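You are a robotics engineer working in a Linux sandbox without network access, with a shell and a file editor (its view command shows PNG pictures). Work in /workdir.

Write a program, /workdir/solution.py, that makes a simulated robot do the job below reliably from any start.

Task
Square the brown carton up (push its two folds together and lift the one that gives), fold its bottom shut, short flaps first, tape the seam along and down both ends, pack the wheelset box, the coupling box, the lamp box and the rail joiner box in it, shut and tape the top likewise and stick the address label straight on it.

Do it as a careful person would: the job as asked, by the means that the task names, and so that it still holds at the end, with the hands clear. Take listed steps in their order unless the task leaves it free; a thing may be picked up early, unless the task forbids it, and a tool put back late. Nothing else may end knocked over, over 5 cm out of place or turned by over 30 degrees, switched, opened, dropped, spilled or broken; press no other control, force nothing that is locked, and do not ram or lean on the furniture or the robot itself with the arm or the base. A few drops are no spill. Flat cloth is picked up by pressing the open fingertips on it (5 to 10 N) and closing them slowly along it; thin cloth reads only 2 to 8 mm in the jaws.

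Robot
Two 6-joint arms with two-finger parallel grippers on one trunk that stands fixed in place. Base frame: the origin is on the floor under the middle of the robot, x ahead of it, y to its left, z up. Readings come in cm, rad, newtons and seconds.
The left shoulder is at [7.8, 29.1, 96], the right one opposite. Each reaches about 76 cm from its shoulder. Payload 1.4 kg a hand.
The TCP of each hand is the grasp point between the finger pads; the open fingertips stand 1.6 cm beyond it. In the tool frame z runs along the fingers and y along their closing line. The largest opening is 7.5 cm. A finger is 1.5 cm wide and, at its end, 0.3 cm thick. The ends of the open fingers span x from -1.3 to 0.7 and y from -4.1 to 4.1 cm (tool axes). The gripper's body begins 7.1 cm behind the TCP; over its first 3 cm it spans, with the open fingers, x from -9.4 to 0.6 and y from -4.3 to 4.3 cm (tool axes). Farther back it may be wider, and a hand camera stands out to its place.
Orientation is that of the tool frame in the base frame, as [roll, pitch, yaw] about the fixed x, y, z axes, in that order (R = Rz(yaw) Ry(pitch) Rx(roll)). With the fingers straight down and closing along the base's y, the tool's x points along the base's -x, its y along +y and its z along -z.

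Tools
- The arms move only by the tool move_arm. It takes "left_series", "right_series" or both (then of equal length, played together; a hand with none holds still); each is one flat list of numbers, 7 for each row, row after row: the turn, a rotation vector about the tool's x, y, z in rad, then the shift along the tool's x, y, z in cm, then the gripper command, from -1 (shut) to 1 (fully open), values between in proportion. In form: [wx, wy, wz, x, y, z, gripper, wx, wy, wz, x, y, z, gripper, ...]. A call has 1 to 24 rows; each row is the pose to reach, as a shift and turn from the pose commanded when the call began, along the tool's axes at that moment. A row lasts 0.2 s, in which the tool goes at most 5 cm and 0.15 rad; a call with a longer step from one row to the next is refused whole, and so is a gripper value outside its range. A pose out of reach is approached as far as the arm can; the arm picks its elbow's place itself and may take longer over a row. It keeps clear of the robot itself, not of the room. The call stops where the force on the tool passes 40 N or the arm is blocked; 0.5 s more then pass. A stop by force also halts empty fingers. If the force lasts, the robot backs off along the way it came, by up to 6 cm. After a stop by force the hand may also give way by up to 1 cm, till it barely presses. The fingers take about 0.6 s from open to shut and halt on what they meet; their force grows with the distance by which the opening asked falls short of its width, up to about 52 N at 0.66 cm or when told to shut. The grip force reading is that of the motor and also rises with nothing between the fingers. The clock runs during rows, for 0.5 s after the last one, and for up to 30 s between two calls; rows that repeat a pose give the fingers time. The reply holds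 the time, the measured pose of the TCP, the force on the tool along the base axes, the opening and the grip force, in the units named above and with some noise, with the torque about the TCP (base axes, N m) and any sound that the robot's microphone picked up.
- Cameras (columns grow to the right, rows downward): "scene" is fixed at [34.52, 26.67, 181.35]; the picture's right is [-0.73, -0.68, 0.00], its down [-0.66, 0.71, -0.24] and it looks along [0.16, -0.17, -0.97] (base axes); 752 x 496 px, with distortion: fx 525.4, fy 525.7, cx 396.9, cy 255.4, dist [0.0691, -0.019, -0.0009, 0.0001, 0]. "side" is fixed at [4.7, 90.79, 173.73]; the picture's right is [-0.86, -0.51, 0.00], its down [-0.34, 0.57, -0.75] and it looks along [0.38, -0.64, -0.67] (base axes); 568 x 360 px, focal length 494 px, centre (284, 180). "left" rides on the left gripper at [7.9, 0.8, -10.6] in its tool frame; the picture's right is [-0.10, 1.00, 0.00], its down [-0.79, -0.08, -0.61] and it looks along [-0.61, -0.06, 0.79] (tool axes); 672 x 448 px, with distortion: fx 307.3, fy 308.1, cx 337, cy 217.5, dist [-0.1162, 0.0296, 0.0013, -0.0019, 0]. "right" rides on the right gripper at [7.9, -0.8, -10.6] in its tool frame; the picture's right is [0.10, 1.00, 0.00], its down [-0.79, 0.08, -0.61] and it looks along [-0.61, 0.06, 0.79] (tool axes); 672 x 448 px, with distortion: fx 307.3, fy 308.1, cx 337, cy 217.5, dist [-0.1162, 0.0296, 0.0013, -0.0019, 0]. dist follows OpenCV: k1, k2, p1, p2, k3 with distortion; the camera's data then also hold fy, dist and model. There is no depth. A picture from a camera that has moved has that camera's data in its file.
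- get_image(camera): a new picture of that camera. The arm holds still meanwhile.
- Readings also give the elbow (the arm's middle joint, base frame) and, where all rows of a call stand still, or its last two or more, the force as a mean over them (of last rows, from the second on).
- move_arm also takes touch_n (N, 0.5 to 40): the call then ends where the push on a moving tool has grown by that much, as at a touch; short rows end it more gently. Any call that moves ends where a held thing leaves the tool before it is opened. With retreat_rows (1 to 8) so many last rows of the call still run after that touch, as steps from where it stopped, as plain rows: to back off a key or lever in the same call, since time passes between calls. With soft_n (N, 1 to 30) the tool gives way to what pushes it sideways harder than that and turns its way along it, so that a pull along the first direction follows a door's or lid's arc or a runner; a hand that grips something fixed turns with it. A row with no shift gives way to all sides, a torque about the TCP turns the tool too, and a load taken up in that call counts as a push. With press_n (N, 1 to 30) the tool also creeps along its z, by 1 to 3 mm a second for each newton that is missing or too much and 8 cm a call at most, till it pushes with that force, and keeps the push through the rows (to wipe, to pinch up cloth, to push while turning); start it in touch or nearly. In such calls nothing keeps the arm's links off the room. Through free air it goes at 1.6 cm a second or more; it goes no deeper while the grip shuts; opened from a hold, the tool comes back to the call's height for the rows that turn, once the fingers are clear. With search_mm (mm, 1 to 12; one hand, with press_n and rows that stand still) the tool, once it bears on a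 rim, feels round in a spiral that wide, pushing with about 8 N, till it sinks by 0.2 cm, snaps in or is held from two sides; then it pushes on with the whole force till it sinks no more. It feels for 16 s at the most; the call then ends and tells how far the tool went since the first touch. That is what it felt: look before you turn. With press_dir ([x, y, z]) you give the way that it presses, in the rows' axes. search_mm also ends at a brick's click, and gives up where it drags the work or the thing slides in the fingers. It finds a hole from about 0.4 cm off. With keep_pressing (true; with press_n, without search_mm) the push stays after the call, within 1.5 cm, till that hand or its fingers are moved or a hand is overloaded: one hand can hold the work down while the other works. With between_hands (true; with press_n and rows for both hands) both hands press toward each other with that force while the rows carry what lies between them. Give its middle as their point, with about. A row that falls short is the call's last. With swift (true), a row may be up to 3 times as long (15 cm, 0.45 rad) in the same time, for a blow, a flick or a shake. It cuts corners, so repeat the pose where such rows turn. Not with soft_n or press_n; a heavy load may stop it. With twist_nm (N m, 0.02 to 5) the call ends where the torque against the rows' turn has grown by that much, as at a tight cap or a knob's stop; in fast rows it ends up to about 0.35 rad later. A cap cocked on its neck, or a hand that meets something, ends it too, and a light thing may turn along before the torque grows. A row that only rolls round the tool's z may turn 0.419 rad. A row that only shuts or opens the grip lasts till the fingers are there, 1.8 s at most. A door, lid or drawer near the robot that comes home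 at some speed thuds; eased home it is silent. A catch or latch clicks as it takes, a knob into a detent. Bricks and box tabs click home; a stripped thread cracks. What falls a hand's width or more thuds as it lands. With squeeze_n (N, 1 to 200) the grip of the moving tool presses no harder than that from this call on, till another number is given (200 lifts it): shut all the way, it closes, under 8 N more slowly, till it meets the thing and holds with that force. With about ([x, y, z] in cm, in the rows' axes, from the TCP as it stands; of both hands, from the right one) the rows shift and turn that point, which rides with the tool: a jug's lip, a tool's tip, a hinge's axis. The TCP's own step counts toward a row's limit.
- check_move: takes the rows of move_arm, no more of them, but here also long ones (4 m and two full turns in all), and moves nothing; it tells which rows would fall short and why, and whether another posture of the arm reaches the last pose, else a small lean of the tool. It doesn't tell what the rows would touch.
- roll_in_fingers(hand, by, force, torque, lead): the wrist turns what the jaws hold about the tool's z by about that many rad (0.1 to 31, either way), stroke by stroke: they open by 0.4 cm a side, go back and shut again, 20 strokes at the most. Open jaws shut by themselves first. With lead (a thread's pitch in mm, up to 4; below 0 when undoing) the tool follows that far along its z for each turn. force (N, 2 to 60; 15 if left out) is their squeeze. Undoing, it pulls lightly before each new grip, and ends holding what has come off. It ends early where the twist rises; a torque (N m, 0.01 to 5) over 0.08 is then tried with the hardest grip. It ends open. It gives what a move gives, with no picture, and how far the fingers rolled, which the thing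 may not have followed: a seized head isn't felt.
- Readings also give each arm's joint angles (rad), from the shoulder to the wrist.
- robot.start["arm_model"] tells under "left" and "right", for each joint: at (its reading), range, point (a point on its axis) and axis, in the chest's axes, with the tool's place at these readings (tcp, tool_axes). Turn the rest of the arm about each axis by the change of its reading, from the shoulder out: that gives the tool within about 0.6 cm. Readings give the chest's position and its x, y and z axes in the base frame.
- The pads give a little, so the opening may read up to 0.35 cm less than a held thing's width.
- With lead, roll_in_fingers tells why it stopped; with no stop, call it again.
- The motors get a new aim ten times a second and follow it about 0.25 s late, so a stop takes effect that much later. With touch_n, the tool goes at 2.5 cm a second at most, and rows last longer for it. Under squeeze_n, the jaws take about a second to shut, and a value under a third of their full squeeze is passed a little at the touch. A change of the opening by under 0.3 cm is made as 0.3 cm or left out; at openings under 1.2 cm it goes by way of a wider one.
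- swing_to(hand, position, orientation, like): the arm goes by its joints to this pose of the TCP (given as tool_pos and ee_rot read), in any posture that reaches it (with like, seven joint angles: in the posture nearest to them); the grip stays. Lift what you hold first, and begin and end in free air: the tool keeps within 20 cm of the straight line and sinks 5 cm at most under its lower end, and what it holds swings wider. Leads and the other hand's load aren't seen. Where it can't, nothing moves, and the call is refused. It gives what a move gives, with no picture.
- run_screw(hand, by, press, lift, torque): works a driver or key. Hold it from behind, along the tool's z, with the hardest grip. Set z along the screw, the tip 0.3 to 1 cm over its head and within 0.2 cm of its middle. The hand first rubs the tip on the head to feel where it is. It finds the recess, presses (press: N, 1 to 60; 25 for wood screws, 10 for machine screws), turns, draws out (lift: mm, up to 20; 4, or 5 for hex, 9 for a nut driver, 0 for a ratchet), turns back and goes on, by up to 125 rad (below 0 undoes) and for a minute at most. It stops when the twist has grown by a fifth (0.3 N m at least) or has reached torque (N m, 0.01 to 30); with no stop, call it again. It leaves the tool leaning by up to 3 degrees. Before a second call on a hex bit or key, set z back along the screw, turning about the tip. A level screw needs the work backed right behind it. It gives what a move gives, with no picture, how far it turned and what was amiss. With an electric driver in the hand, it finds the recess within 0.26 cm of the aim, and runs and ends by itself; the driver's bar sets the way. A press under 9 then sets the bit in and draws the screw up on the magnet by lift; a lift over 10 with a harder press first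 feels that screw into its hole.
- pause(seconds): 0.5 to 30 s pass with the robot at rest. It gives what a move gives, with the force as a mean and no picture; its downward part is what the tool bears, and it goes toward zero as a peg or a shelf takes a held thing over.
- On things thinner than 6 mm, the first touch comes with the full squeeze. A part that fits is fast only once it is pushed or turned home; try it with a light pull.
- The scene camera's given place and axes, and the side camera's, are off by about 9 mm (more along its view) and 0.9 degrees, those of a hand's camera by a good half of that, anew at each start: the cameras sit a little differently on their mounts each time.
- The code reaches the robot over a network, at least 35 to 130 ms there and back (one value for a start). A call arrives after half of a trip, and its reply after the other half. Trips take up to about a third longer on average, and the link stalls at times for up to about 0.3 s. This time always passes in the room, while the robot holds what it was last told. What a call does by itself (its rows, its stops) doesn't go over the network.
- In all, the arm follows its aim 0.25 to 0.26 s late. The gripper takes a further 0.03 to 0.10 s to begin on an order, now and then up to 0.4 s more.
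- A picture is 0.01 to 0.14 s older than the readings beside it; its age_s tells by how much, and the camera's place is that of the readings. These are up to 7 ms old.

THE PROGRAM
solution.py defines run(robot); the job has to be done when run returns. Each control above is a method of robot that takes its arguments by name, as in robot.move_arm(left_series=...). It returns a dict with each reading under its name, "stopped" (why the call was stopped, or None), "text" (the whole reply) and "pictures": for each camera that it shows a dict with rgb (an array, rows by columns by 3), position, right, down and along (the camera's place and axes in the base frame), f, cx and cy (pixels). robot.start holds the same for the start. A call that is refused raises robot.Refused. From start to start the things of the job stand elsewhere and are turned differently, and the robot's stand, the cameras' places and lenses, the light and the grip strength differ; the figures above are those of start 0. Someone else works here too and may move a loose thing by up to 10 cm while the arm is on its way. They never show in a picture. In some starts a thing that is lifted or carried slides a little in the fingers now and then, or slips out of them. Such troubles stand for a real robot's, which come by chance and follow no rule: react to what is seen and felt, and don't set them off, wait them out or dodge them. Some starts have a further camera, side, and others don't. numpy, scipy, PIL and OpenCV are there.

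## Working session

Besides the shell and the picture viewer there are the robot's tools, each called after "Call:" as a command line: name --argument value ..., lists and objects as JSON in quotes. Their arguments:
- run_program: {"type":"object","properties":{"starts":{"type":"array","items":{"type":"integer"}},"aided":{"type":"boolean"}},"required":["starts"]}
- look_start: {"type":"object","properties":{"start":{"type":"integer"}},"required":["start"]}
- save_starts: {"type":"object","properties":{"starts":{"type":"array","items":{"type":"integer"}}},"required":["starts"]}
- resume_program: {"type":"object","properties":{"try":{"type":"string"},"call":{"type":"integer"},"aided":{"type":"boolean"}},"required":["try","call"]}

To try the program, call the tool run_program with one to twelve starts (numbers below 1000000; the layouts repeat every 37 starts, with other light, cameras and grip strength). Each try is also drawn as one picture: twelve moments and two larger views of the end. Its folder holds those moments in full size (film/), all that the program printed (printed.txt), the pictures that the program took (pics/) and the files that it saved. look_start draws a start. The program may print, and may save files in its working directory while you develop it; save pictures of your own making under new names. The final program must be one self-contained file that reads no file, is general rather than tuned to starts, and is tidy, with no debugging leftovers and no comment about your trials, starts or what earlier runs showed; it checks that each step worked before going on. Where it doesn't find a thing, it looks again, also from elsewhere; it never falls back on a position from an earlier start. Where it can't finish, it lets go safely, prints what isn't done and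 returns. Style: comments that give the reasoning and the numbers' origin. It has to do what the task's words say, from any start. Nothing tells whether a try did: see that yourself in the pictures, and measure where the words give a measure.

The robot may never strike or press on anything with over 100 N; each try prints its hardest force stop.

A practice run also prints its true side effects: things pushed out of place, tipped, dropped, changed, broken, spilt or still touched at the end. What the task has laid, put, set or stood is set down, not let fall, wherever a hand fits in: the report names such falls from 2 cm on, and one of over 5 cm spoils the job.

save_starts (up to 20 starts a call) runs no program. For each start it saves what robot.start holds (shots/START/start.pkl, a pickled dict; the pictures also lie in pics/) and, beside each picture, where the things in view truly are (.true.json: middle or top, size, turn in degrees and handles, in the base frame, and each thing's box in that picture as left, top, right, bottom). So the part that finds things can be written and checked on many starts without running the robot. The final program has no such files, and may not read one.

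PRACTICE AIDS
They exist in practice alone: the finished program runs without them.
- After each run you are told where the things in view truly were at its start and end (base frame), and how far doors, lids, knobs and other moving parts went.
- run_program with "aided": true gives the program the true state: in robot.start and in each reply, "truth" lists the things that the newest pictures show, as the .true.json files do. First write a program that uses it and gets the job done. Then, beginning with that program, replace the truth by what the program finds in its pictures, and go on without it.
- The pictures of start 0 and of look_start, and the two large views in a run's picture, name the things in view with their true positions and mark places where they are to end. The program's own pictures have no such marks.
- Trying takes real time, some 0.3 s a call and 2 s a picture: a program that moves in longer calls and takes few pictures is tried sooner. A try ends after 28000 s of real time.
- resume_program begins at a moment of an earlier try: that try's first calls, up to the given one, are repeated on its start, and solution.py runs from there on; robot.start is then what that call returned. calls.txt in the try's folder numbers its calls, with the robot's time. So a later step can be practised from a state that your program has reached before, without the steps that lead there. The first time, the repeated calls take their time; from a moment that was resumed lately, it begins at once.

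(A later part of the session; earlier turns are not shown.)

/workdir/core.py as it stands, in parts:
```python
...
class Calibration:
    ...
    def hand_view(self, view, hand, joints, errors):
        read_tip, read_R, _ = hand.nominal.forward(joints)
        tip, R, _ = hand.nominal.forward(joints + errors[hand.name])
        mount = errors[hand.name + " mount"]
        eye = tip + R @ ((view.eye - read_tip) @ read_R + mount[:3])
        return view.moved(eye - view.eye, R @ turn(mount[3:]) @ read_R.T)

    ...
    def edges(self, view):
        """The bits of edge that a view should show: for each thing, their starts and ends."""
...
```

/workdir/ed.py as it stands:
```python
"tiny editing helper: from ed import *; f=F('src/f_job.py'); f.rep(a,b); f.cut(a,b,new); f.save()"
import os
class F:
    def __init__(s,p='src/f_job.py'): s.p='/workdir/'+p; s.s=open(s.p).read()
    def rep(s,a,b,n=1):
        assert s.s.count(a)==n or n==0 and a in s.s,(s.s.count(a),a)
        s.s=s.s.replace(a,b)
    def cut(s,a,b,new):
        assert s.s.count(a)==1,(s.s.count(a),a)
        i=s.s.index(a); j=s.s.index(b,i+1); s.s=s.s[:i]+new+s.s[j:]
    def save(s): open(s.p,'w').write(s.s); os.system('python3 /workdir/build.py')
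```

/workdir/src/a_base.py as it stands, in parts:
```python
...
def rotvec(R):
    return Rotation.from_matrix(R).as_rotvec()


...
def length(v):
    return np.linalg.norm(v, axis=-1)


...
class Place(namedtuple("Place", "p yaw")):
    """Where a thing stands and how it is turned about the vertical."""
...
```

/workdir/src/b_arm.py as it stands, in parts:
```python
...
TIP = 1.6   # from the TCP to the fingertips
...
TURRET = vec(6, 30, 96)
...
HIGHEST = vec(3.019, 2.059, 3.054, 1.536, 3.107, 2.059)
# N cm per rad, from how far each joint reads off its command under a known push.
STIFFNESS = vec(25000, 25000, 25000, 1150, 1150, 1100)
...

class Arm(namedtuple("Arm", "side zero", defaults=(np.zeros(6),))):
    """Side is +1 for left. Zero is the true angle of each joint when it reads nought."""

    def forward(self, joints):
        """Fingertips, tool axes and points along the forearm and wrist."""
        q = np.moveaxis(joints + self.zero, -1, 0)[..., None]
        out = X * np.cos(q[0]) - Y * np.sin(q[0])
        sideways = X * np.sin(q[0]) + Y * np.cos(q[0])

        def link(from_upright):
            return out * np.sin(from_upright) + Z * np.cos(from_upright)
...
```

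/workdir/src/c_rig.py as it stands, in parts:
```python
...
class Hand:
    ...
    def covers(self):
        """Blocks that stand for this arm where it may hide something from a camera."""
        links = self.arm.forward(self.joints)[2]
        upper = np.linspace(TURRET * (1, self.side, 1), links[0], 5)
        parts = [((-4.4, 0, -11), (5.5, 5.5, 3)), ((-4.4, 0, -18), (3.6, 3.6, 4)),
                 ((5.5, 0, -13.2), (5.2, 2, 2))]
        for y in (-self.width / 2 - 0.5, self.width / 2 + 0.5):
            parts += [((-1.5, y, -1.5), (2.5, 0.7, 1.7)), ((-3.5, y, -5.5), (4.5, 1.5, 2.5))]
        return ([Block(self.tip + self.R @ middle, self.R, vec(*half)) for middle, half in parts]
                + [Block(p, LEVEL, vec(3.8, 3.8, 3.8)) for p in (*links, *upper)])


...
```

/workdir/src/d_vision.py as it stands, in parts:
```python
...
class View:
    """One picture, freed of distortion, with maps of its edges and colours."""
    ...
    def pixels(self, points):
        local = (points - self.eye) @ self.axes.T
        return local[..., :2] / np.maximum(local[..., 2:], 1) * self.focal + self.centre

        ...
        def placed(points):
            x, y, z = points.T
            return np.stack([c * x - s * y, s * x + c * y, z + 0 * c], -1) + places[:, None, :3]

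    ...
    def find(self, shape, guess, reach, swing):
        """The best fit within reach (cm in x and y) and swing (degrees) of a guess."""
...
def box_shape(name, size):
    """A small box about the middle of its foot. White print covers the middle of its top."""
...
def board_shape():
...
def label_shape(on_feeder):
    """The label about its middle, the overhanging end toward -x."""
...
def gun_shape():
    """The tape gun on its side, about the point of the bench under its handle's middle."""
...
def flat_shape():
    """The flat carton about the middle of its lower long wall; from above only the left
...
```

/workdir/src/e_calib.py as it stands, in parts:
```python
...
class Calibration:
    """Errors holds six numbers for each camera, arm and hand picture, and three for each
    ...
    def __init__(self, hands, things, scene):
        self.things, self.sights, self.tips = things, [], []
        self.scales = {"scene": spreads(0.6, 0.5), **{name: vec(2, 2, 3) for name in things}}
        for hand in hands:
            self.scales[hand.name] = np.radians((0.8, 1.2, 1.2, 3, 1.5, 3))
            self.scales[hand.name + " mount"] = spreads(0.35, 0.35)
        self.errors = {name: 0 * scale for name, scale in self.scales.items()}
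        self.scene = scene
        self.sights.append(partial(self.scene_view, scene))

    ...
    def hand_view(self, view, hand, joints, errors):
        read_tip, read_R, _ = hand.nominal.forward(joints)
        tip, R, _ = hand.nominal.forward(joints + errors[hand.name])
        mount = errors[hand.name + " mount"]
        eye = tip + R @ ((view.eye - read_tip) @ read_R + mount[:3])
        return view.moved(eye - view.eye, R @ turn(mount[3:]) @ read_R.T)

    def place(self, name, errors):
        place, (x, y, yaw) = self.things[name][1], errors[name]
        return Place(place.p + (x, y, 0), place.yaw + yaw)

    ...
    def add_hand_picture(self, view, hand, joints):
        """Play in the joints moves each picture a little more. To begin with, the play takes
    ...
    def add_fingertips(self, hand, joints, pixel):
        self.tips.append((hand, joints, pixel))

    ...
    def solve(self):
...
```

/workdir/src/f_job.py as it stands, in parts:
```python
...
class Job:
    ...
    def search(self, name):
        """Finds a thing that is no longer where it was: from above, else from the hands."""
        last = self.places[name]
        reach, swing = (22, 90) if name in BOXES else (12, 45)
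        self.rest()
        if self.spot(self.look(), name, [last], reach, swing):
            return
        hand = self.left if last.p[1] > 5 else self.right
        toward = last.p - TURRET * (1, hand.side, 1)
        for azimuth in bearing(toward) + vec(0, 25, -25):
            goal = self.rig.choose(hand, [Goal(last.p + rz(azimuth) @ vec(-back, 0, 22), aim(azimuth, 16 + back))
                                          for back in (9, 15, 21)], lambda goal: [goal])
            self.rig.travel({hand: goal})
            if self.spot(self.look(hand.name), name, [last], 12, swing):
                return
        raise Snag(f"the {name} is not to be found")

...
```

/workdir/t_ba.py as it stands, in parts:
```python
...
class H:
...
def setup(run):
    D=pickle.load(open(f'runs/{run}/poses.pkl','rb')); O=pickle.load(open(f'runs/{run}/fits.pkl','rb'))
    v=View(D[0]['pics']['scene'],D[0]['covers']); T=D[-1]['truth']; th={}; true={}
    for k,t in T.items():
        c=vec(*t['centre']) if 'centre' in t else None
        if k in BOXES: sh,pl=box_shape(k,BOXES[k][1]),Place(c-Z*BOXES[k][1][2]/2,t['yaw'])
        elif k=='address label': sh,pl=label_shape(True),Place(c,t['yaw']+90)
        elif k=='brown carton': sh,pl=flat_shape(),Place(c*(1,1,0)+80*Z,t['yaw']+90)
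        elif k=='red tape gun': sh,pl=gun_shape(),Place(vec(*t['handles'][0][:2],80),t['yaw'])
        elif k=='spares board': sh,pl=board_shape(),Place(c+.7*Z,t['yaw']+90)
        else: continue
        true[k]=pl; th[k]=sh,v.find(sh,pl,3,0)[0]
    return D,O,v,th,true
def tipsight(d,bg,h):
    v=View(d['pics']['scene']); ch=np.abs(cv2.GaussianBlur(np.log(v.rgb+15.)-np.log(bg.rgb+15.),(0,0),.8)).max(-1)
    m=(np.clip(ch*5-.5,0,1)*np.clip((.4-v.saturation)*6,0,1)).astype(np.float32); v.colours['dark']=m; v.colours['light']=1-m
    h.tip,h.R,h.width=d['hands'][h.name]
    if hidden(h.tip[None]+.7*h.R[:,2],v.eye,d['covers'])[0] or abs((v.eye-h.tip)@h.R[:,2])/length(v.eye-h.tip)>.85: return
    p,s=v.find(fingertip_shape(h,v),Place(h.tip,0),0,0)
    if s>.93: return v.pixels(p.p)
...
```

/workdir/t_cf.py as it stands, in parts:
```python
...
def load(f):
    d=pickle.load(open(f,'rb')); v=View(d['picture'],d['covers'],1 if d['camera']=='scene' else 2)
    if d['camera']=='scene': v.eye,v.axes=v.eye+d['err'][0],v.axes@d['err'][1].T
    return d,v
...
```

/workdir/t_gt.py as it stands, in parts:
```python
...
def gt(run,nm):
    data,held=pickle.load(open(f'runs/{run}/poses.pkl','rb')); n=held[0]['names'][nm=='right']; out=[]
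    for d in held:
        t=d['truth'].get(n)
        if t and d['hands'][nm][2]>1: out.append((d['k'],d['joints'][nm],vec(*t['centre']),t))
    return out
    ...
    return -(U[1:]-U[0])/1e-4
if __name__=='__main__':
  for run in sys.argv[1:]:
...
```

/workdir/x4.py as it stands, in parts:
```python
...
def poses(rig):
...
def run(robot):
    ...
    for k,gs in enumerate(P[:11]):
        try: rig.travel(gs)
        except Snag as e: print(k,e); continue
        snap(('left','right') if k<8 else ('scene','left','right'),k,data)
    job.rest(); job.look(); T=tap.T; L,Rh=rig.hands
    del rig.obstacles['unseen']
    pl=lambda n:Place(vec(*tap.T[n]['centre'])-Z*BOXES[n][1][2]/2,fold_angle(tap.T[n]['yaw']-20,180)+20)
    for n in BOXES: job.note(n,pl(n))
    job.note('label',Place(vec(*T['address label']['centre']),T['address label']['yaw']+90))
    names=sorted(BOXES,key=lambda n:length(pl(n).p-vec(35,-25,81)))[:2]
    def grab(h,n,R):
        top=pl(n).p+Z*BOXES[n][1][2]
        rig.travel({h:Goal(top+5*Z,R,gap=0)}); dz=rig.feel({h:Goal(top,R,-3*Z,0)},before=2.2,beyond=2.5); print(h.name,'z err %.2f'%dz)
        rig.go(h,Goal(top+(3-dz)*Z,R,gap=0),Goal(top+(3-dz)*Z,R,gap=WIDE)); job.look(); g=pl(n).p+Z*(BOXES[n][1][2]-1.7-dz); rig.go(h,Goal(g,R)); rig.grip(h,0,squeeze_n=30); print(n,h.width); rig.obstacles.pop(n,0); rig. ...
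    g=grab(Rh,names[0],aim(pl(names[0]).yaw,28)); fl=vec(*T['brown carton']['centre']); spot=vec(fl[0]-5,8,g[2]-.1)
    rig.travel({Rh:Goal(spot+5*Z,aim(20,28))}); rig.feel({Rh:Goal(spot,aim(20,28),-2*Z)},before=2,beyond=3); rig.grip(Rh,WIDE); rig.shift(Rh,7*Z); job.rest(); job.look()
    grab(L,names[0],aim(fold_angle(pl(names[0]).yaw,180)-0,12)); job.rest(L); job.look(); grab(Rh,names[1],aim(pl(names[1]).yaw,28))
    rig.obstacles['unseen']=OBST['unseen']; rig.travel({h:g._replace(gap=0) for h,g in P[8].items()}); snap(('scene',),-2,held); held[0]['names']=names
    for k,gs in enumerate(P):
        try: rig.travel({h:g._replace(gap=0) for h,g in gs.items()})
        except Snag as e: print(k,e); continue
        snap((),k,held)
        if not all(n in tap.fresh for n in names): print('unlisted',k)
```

```bash
cd /workdir
cat > /tmp/e3.py <<'E'
from ed import *
f=F('src/b_arm.py')
f.rep('''class Arm(namedtuple("Arm", "side zero", defaults=(np.zeros(6),))):
    """Side is +1 for left. Zero is the true angle of each joint when it reads nought."""
''','''class Arm:
    """Side is +1 for left. Zero is the true angle of each joint when it reads nought. Such
    errors turn the hand, but at the home posture its TCP is where it reads."""

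    def __init__(self, side, zero=np.zeros(6)):
        self.zero, self.turret = zero, TURRET * (1, side, 1)
        tips, axes, _ = self.forward(np.array([HOME - zero, HOME]))
        read, true = tips - TIP * axes[..., 2]
        self.turret = self.turret + read - true
''')
f.rep('TURRET * (1, self.side, 1)','self.turret',2)
f.rep('''# N cm per rad,''','''HOME = vec(0, 0.473, 1.62, 1.052, 1.571, 0)
# N cm per rad,''')
f.save()
f=F('src/c_rig.py')
f.rep('TURRET * (1, self.side, 1)','self.arm.turret')
f.save()
f=F('src/f_job.py')
f.rep('TURRET * (1, hand.side, 1)','hand.arm.turret')
f.save()
f=F('src/e_calib.py')
f.rep('hand.nominal.forward(joints + errors[hand.name])','Arm(hand.side, errors[hand.name]).forward(joints)',2)
f.rep('(0.8, 1.2, 1.2, 3, 1.5, 3)','(0.6, 0.6, 0.6, 3, 2, 3)')
f.save()
E
python3 /tmp/e3.py
cat > t_ba2.py <<'E'
import sys,pickle,time; from t_ba import *; from t_gt import gt
from scipy.optimize import least_squares
def truth_arm(run,nm,side):
    G=gt(run,nm); Q=np.array([g[1] for g in G]); P=np.array([g[2] for g in G])
    def model(x): t,R,_=Arm(side,np.radians(x[:6])).forward(Q); return t+R@vec(x[6],0,x[7])+x[8:]-P
    x=least_squares(lambda x:np.r_[model(x).ravel()/.1,x[:6]/3,x[8:]/.3],np.zeros(11),loss='soft_l1').x
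    return x,Q
def setup(run):
    D,_=pickle.load(open(f'runs/{run}/poses.pkl','rb')); v=View(D[0]['pics']['scene'],D[0]['covers']); T={}; th={}; true={}
    for d in D: T.update(d['truth'])
    for k,t in T.items():
        c=vec(*t['centre']) if 'centre' in t else None
        if k in BOXES: sh,pl=box_shape(k,BOXES[k][1]),Place(c-Z*BOXES[k][1][2]/2,t['yaw'])
        elif k=='address label': sh,pl=label_shape(True),Place(c,t['yaw']+90)
        elif k=='brown carton': sh,pl=flat_shape(),Place(c*(1,1,0)+80*Z,t['yaw']+90)
        elif k=='red tape gun': sh,pl=gun_shape(),Place(vec(*t['handles'][0][:2],80),t['yaw'])
        elif k=='spares board': sh,pl=board_shape(),Place(c+.7*Z,t['yaw']+90)
        else: continue
        true[k]=pl; th[k]=sh,v.find(sh,pl,3,0)[0]
    return D,v,th,true
def report(C,GT,true,label):
    E=C.errors; TE=np.array([(C.place(k,E).p-true[k].p) for k in true]); out=label+' things %s sd %s'%(TE.mean(0)[:2],TE.std(0)[:2])
    for nm,side in(('left',1),('right',-1)):
        if nm not in GT: out+=' dq%s'%np.degrees(E[nm]); continue
        x,Q=GT[nm]; t0,R0,_=Arm(side,np.radians(x[:6])).forward(Q); t,R,_=Arm(side,E[nm]).forward(Q); e=t-t0-x[8:]-TE.mean(0); r=np.degrees(length(rotvec(R@np.swapaxes(R0,1,2))))
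        out+='\n    %s dq-err%s tip mean %s rms %.2f max %.2f rot %.1f'%(nm[0],np.degrees(E[nm])-x[:6],e.mean(0),np.sqrt((length(e)**2).mean()),length(e).max(),r.mean())
    print(out,flush=True)
def calib(D,v,th,ks,tips):
    hands=H('left',1),H('right',-1); C=Calibration(hands,th,v)
    for d in D[1:]:
        for h in hands:
            if d['k'] in ks: C.add_hand_picture(View(d['pics'][h.name],d['covers'],2),h,d['joints'][h.name])
            if tips and 'scene' in d['pics']:
                px=tipsight(d,v,h)
                if px is not None: C.add_fingertips(h,d['joints'][h.name],px)
    return C
if __name__=='__main__':
  for run in sys.argv[1:]:
    D,v,th,true=setup(run); GT={nm:truth_arm(run,nm,side) for nm,side in(('left',1),('right',-1)) if run!='079_start7'}
    print(run,*[g[0] for g in GT.values()]); report(calib(D,v,th,(),0),GT,true,'raw')
    for ks,tips in((range(8),0),(range(8),1),((0,1,2),0),((0,1,2),1)):
        t0=time.time(); C=calib(D,v,th,ks,tips); C.solve(); report(C,GT,true,f'{ks} {len(C.sights)} tips {len(C.tips)} {time.time()-t0:.0f}s')
E
export OMP_NUM_THREADS=1; (python3 t_ba2.py 079_start5 079_start20 > /tmp/a.txt 2>&1 &  python3 t_ba2.py 079_start22 079_start7 > /tmp/b.txt 2>&1; wait; cat /tmp/a.txt /tmp/b.txt)
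```

```text
079_start5 [ 0.1   0.11 -0.16 -2.45 -0.2   1.   -0.31  0.56 -0.09  0.05 -0.02] [ 0.32  1.16  0.57  2.91  1.24 -0.56 -0.47 -0.06 -0.39  0.    0.02]
raw things [-0.15  0.06] sd [0.19 0.28]
    l dq-err[-0.1  -0.11  0.16  2.45  0.2  -1.  ] tip mean [ 0.44 -0.09 -0.59] rms 0.87 max 1.38 rot 2.5
    r dq-err[-0.32 -1.16 -0.57 -2.91 -1.24  0.56] tip mean [-0.01  0.5   1.08] rms 1.37 max 2.22 rot 4.9
range(0, 8) 16 tips 0 12s things [0.29 0.36] sd [0.19 0.09]
    l dq-err[-0.38  0.28  0.15  0.5   1.31  0.02] tip mean [ 0.05 -0.35 -0.23] rms 0.47 max 0.71 rot 1.8
    r dq-err[-0.17 -1.07 -0.47  0.16  0.03  0.65] tip mean [-0.17 -0.25  0.24] rms 0.43 max 0.73 rot 1.7
range(0, 8) 16 tips 3 13s things [0.33 0.18] sd [0.12 0.07]
    l dq-err[-0.6   1.21 -0.07 -0.78  0.85 -0.42] tip mean [ 0.   -0.2   0.01] rms 0.28 max 0.42 rot 1.2
    r dq-err[ 0.09 -1.15 -0.41  0.33 -0.03  0.55] tip mean [-0.08 -0.13  0.19] rms 0.31 max 0.58 rot 1.4
(0, 1, 2) 6 tips 0 3s things [0.23 0.42] sd [0.13 0.11]
    l dq-err[-0.26 -0.06  0.14  1.43  1.57  0.64] tip mean [ 0.14 -0.37 -0.4 ] rms 0.66 max 1.02 rot 2.5
    r dq-err[-0.32 -1.18 -0.48  0.15  0.12  0.42] tip mean [-0.21 -0.32  0.28] rms 0.52 max 0.87 rot 1.8
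(0, 1, 2) 6 tips 3 4s things [ 0.18 -0.08] sd [0.1  0.03]
    l dq-err[-0.46  0.03 -0.04 -0.44  0.16 -0.7 ] tip mean [-0.08  0.04  0.09] rms 0.17 max 0.31 rot 0.8
    r dq-err[-0.18 -1.39 -0.38  0.86 -0.11  0.2 ] tip mean [0.01 0.07 0.08] rms 0.24 max 0.47 rot 1.0
079_start20 [ 0.05 -0.19  0.58 -2.7  -0.19 -2.25 -0.31 -0.07 -0.1   0.07 -0.04] [-0.27  0.5   0.09 -1.02 -0.76 -0.14 -0.48 -0.37 -0.21 -0.03  0.  ]
raw things [ 0.92 -1.51] sd [0.12 0.2 ]
    l dq-err[-0.05  0.19 -0.58  2.7   0.19  2.25] tip mean [-0.64  1.54 -0.4 ] rms 1.78 max 2.21 rot 3.6
    r dq-err[ 0.27 -0.5  -0.09  1.02  0.76  0.14] tip mean [-0.68  1.38 -0.14] rms 1.56 max 1.75 rot 0.7
range(0, 8) 16 tips 0 11s things [ 0.24 -0.25] sd [0.18 0.17]
    l dq-err[-0.07 -0.07 -0.65 -0.1  -0.46 -0.27] tip mean [-0.29  0.18  0.22] rms 0.44 max 0.62 rot 1.0
    r dq-err[ 0.35 -0.73  0.1   0.39 -0.    0.47] tip mean [ 0.06  0.22 -0.02] rms 0.27 max 0.34 rot 0.5
range(0, 8) 16 tips 1 12s things [ 0.21 -0.21] sd [0.15 0.17]
    l dq-err[-0.04 -0.25 -0.8   0.4  -0.33 -0.14] tip mean [-0.27  0.14  0.16] rms 0.37 max 0.51 rot 0.8
    r dq-err[ 0.28 -0.74  0.08  0.39  0.02  0.5 ] tip mean [ 0.06  0.18 -0.02] rms 0.23 max 0.31 rot 0.5
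(0, 1, 2) 6 tips 0 3s things [ 0.42 -0.33] sd [0.21 0.13]
    l dq-err[ 0.1   0.04 -0.74 -0.76 -0.11 -2.09] tip mean [-0.54  0.17  0.31] rms 0.71 max 1.05 rot 2.8
    r dq-err[ 0.56 -0.48  0.07  0.19 -0.15  0.85] tip mean [-0.01  0.34 -0.02] rms 0.38 max 0.48 rot 0.8
(0, 1, 2) 6 tips 1 4s things [ 0.3 -0.3] sd [0.12 0.15]
    l dq-err[ 0.06 -0.12 -0.99  0.07 -0.1  -1.63] tip mean [-0.4   0.16  0.22] rms 0.52 max 0.70 rot 2.1
    r dq-err[ 0.4  -0.5   0.04  0.32 -0.08  0.9 ] tip mean [ 0.05  0.31 -0.04] rms 0.35 max 0.42 rot 0.8
079_start22 [ 0.82  0.42 -0.18  0.31  2.09 -4.36 -0.38 -0.81 -0.07  0.08 -0.03] [-0.62  0.54  0.22  3.55 -1.53  1.87 -0.09  0.14 -0.23  0.09  0.09]
raw things [2.69 1.5 ] sd [0.11 0.1 ]
    l dq-err[-0.82 -0.42  0.18 -0.31 -2.09  4.36] tip mean [-2.67 -1.27  0.32] rms 3.02 max 3.30 rot 5.2
    r dq-err[ 0.62 -0.54 -0.22 -3.55  1.53 -1.87] tip mean [-3.05 -1.42  1.25] rms 3.68 max 4.79 rot 4.6
range(0, 8) 16 tips 0 13s things [0.91 0.49] sd [0.08 0.1 ]
    l dq-err[-0.76 -0.29  0.28 -1.03  0.96 -0.31] tip mean [-0.85 -0.5   0.14] rms 1.04 max 1.64 rot 1.7
    r dq-err[ 0.28 -6.48 -0.07  0.96  1.42  1.46] tip mean [-1.6  -0.8   0.88] rms 2.18 max 3.71 rot 6.2
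range(0, 8) 16 tips 3 14s things [0.82 0.3 ] sd [0.09 0.13]
    l dq-err[-0.96 -0.18 -0.28 -0.68  0.73 -0.36] tip mean [-0.81 -0.29  0.19] rms 0.93 max 1.45 rot 1.8
    r dq-err[ 0.41 -7.33 -0.05  1.6   1.47  1.78] tip mean [-1.5  -0.7   0.84] rms 2.10 max 3.68 rot 6.5
(0, 1, 2) 6 tips 0 3s things [1.01 0.64] sd [0.14 0.09]
    l dq-err[-0.72 -0.51  0.15 -0.73  0.88 -0.6 ] tip mean [-1.   -0.67  0.13] rms 1.24 max 1.73 rot 1.7
    r dq-err[ 0.81 -0.48  0.06 -2.    1.58  2.52] tip mean [-1.06 -0.55  0.62] rms 1.43 max 2.02 rot 3.7
(0, 1, 2) 6 tips 3 4s things [0.67 0.19] sd [0.08 0.14]
    l dq-err[-1.08 -0.25 -0.43 -0.5   0.63 -0.74] tip mean [-0.68 -0.18  0.19] rms 0.79 max 1.28 rot 1.8
    r dq-err[ 0.63 -0.57  0.11 -1.21  1.22  2.25] tip mean [-0.63 -0.18  0.38] rms 0.82 max 1.19 rot 2.9
079_start7
raw things [-1.5   0.82] sd [0.11 0.1 ] dq[0. 0. 0. 0. 0. 0.] dq[0. 0. 0. 0. 0. 0.]
range(0, 8) 16 tips 0 12s things [0.13 0.4 ] sd [0.12 0.08] dq[-0.77  0.14  0.17  0.05 -0.24 -3.28] dq[ 0.03 -0.03 -0.1  -0.09  0.31  0.69]
range(0, 8) 16 tips 2 13s things [0.18 0.18] sd [0.11 0.07] dq[-1.03  0.54  0.26 -0.76 -0.58 -3.67] dq[ 0.21 -0.09 -0.04  0.07  0.23  0.57]
(0, 1, 2) 6 tips 0 3s things [-0.08  0.41] sd [0.13 0.09] dq[-0.16  0.12  0.09  0.55  0.9  -1.85] dq[-0.33 -0.04 -0.09  0.07  0.32  0.42]
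(0, 1, 2) 6 tips 2 4s things [ 0.01 -0.03] sd [0.14 0.09] dq[-0.45  0.52  0.34 -0.95  0.31 -2.77] dq[-0.1  -0.13 -0.01  0.39  0.05  0.11]
```

```bash
cd /workdir && cat > t_ov.py <<'E'
from t_ba2 import *
from PIL import Image,ImageDraw
run=sys.argv[1]; D,v,th,true=setup(run); GT={nm:truth_arm(run,nm,side) for nm,side in(('left',1),('right',-1))}
th={k:(th[k][0],true[k]) for k in th}; ims=[]
for k in map(int,sys.argv[2:]):
    d=D[1+k]
    for h in(H('left',1),H('right',-1)):
        C=Calibration([h],th,v); C.errors[h.name]=np.radians(GT[h.name][0][:6]); hv=View(d['pics'][h.name],d['covers'],1); hv=C.hand_view(hv,h,d['joints'][h.name],C.errors)
        im=Image.fromarray(hv.rgb).resize((1008,672),Image.LANCZOS); Dr=ImageDraw.Draw(im)
        for u in (hv.pixels(C.placed(C.edges(hv),C.errors)[0])+.5)*1.5: Dr.ellipse([*(u-1),*(u+1)],fill='cyan')
        ims.append(im)
m=Image.new('RGB',(2016,672*len(ims)//2))
for k,i in enumerate(ims): m.paste(i,(k%2*1008,k//2*672))
m.save('v/m.png')
E
python3 t_ov.py 079_start22 0 1
```

```text
(no output)
```

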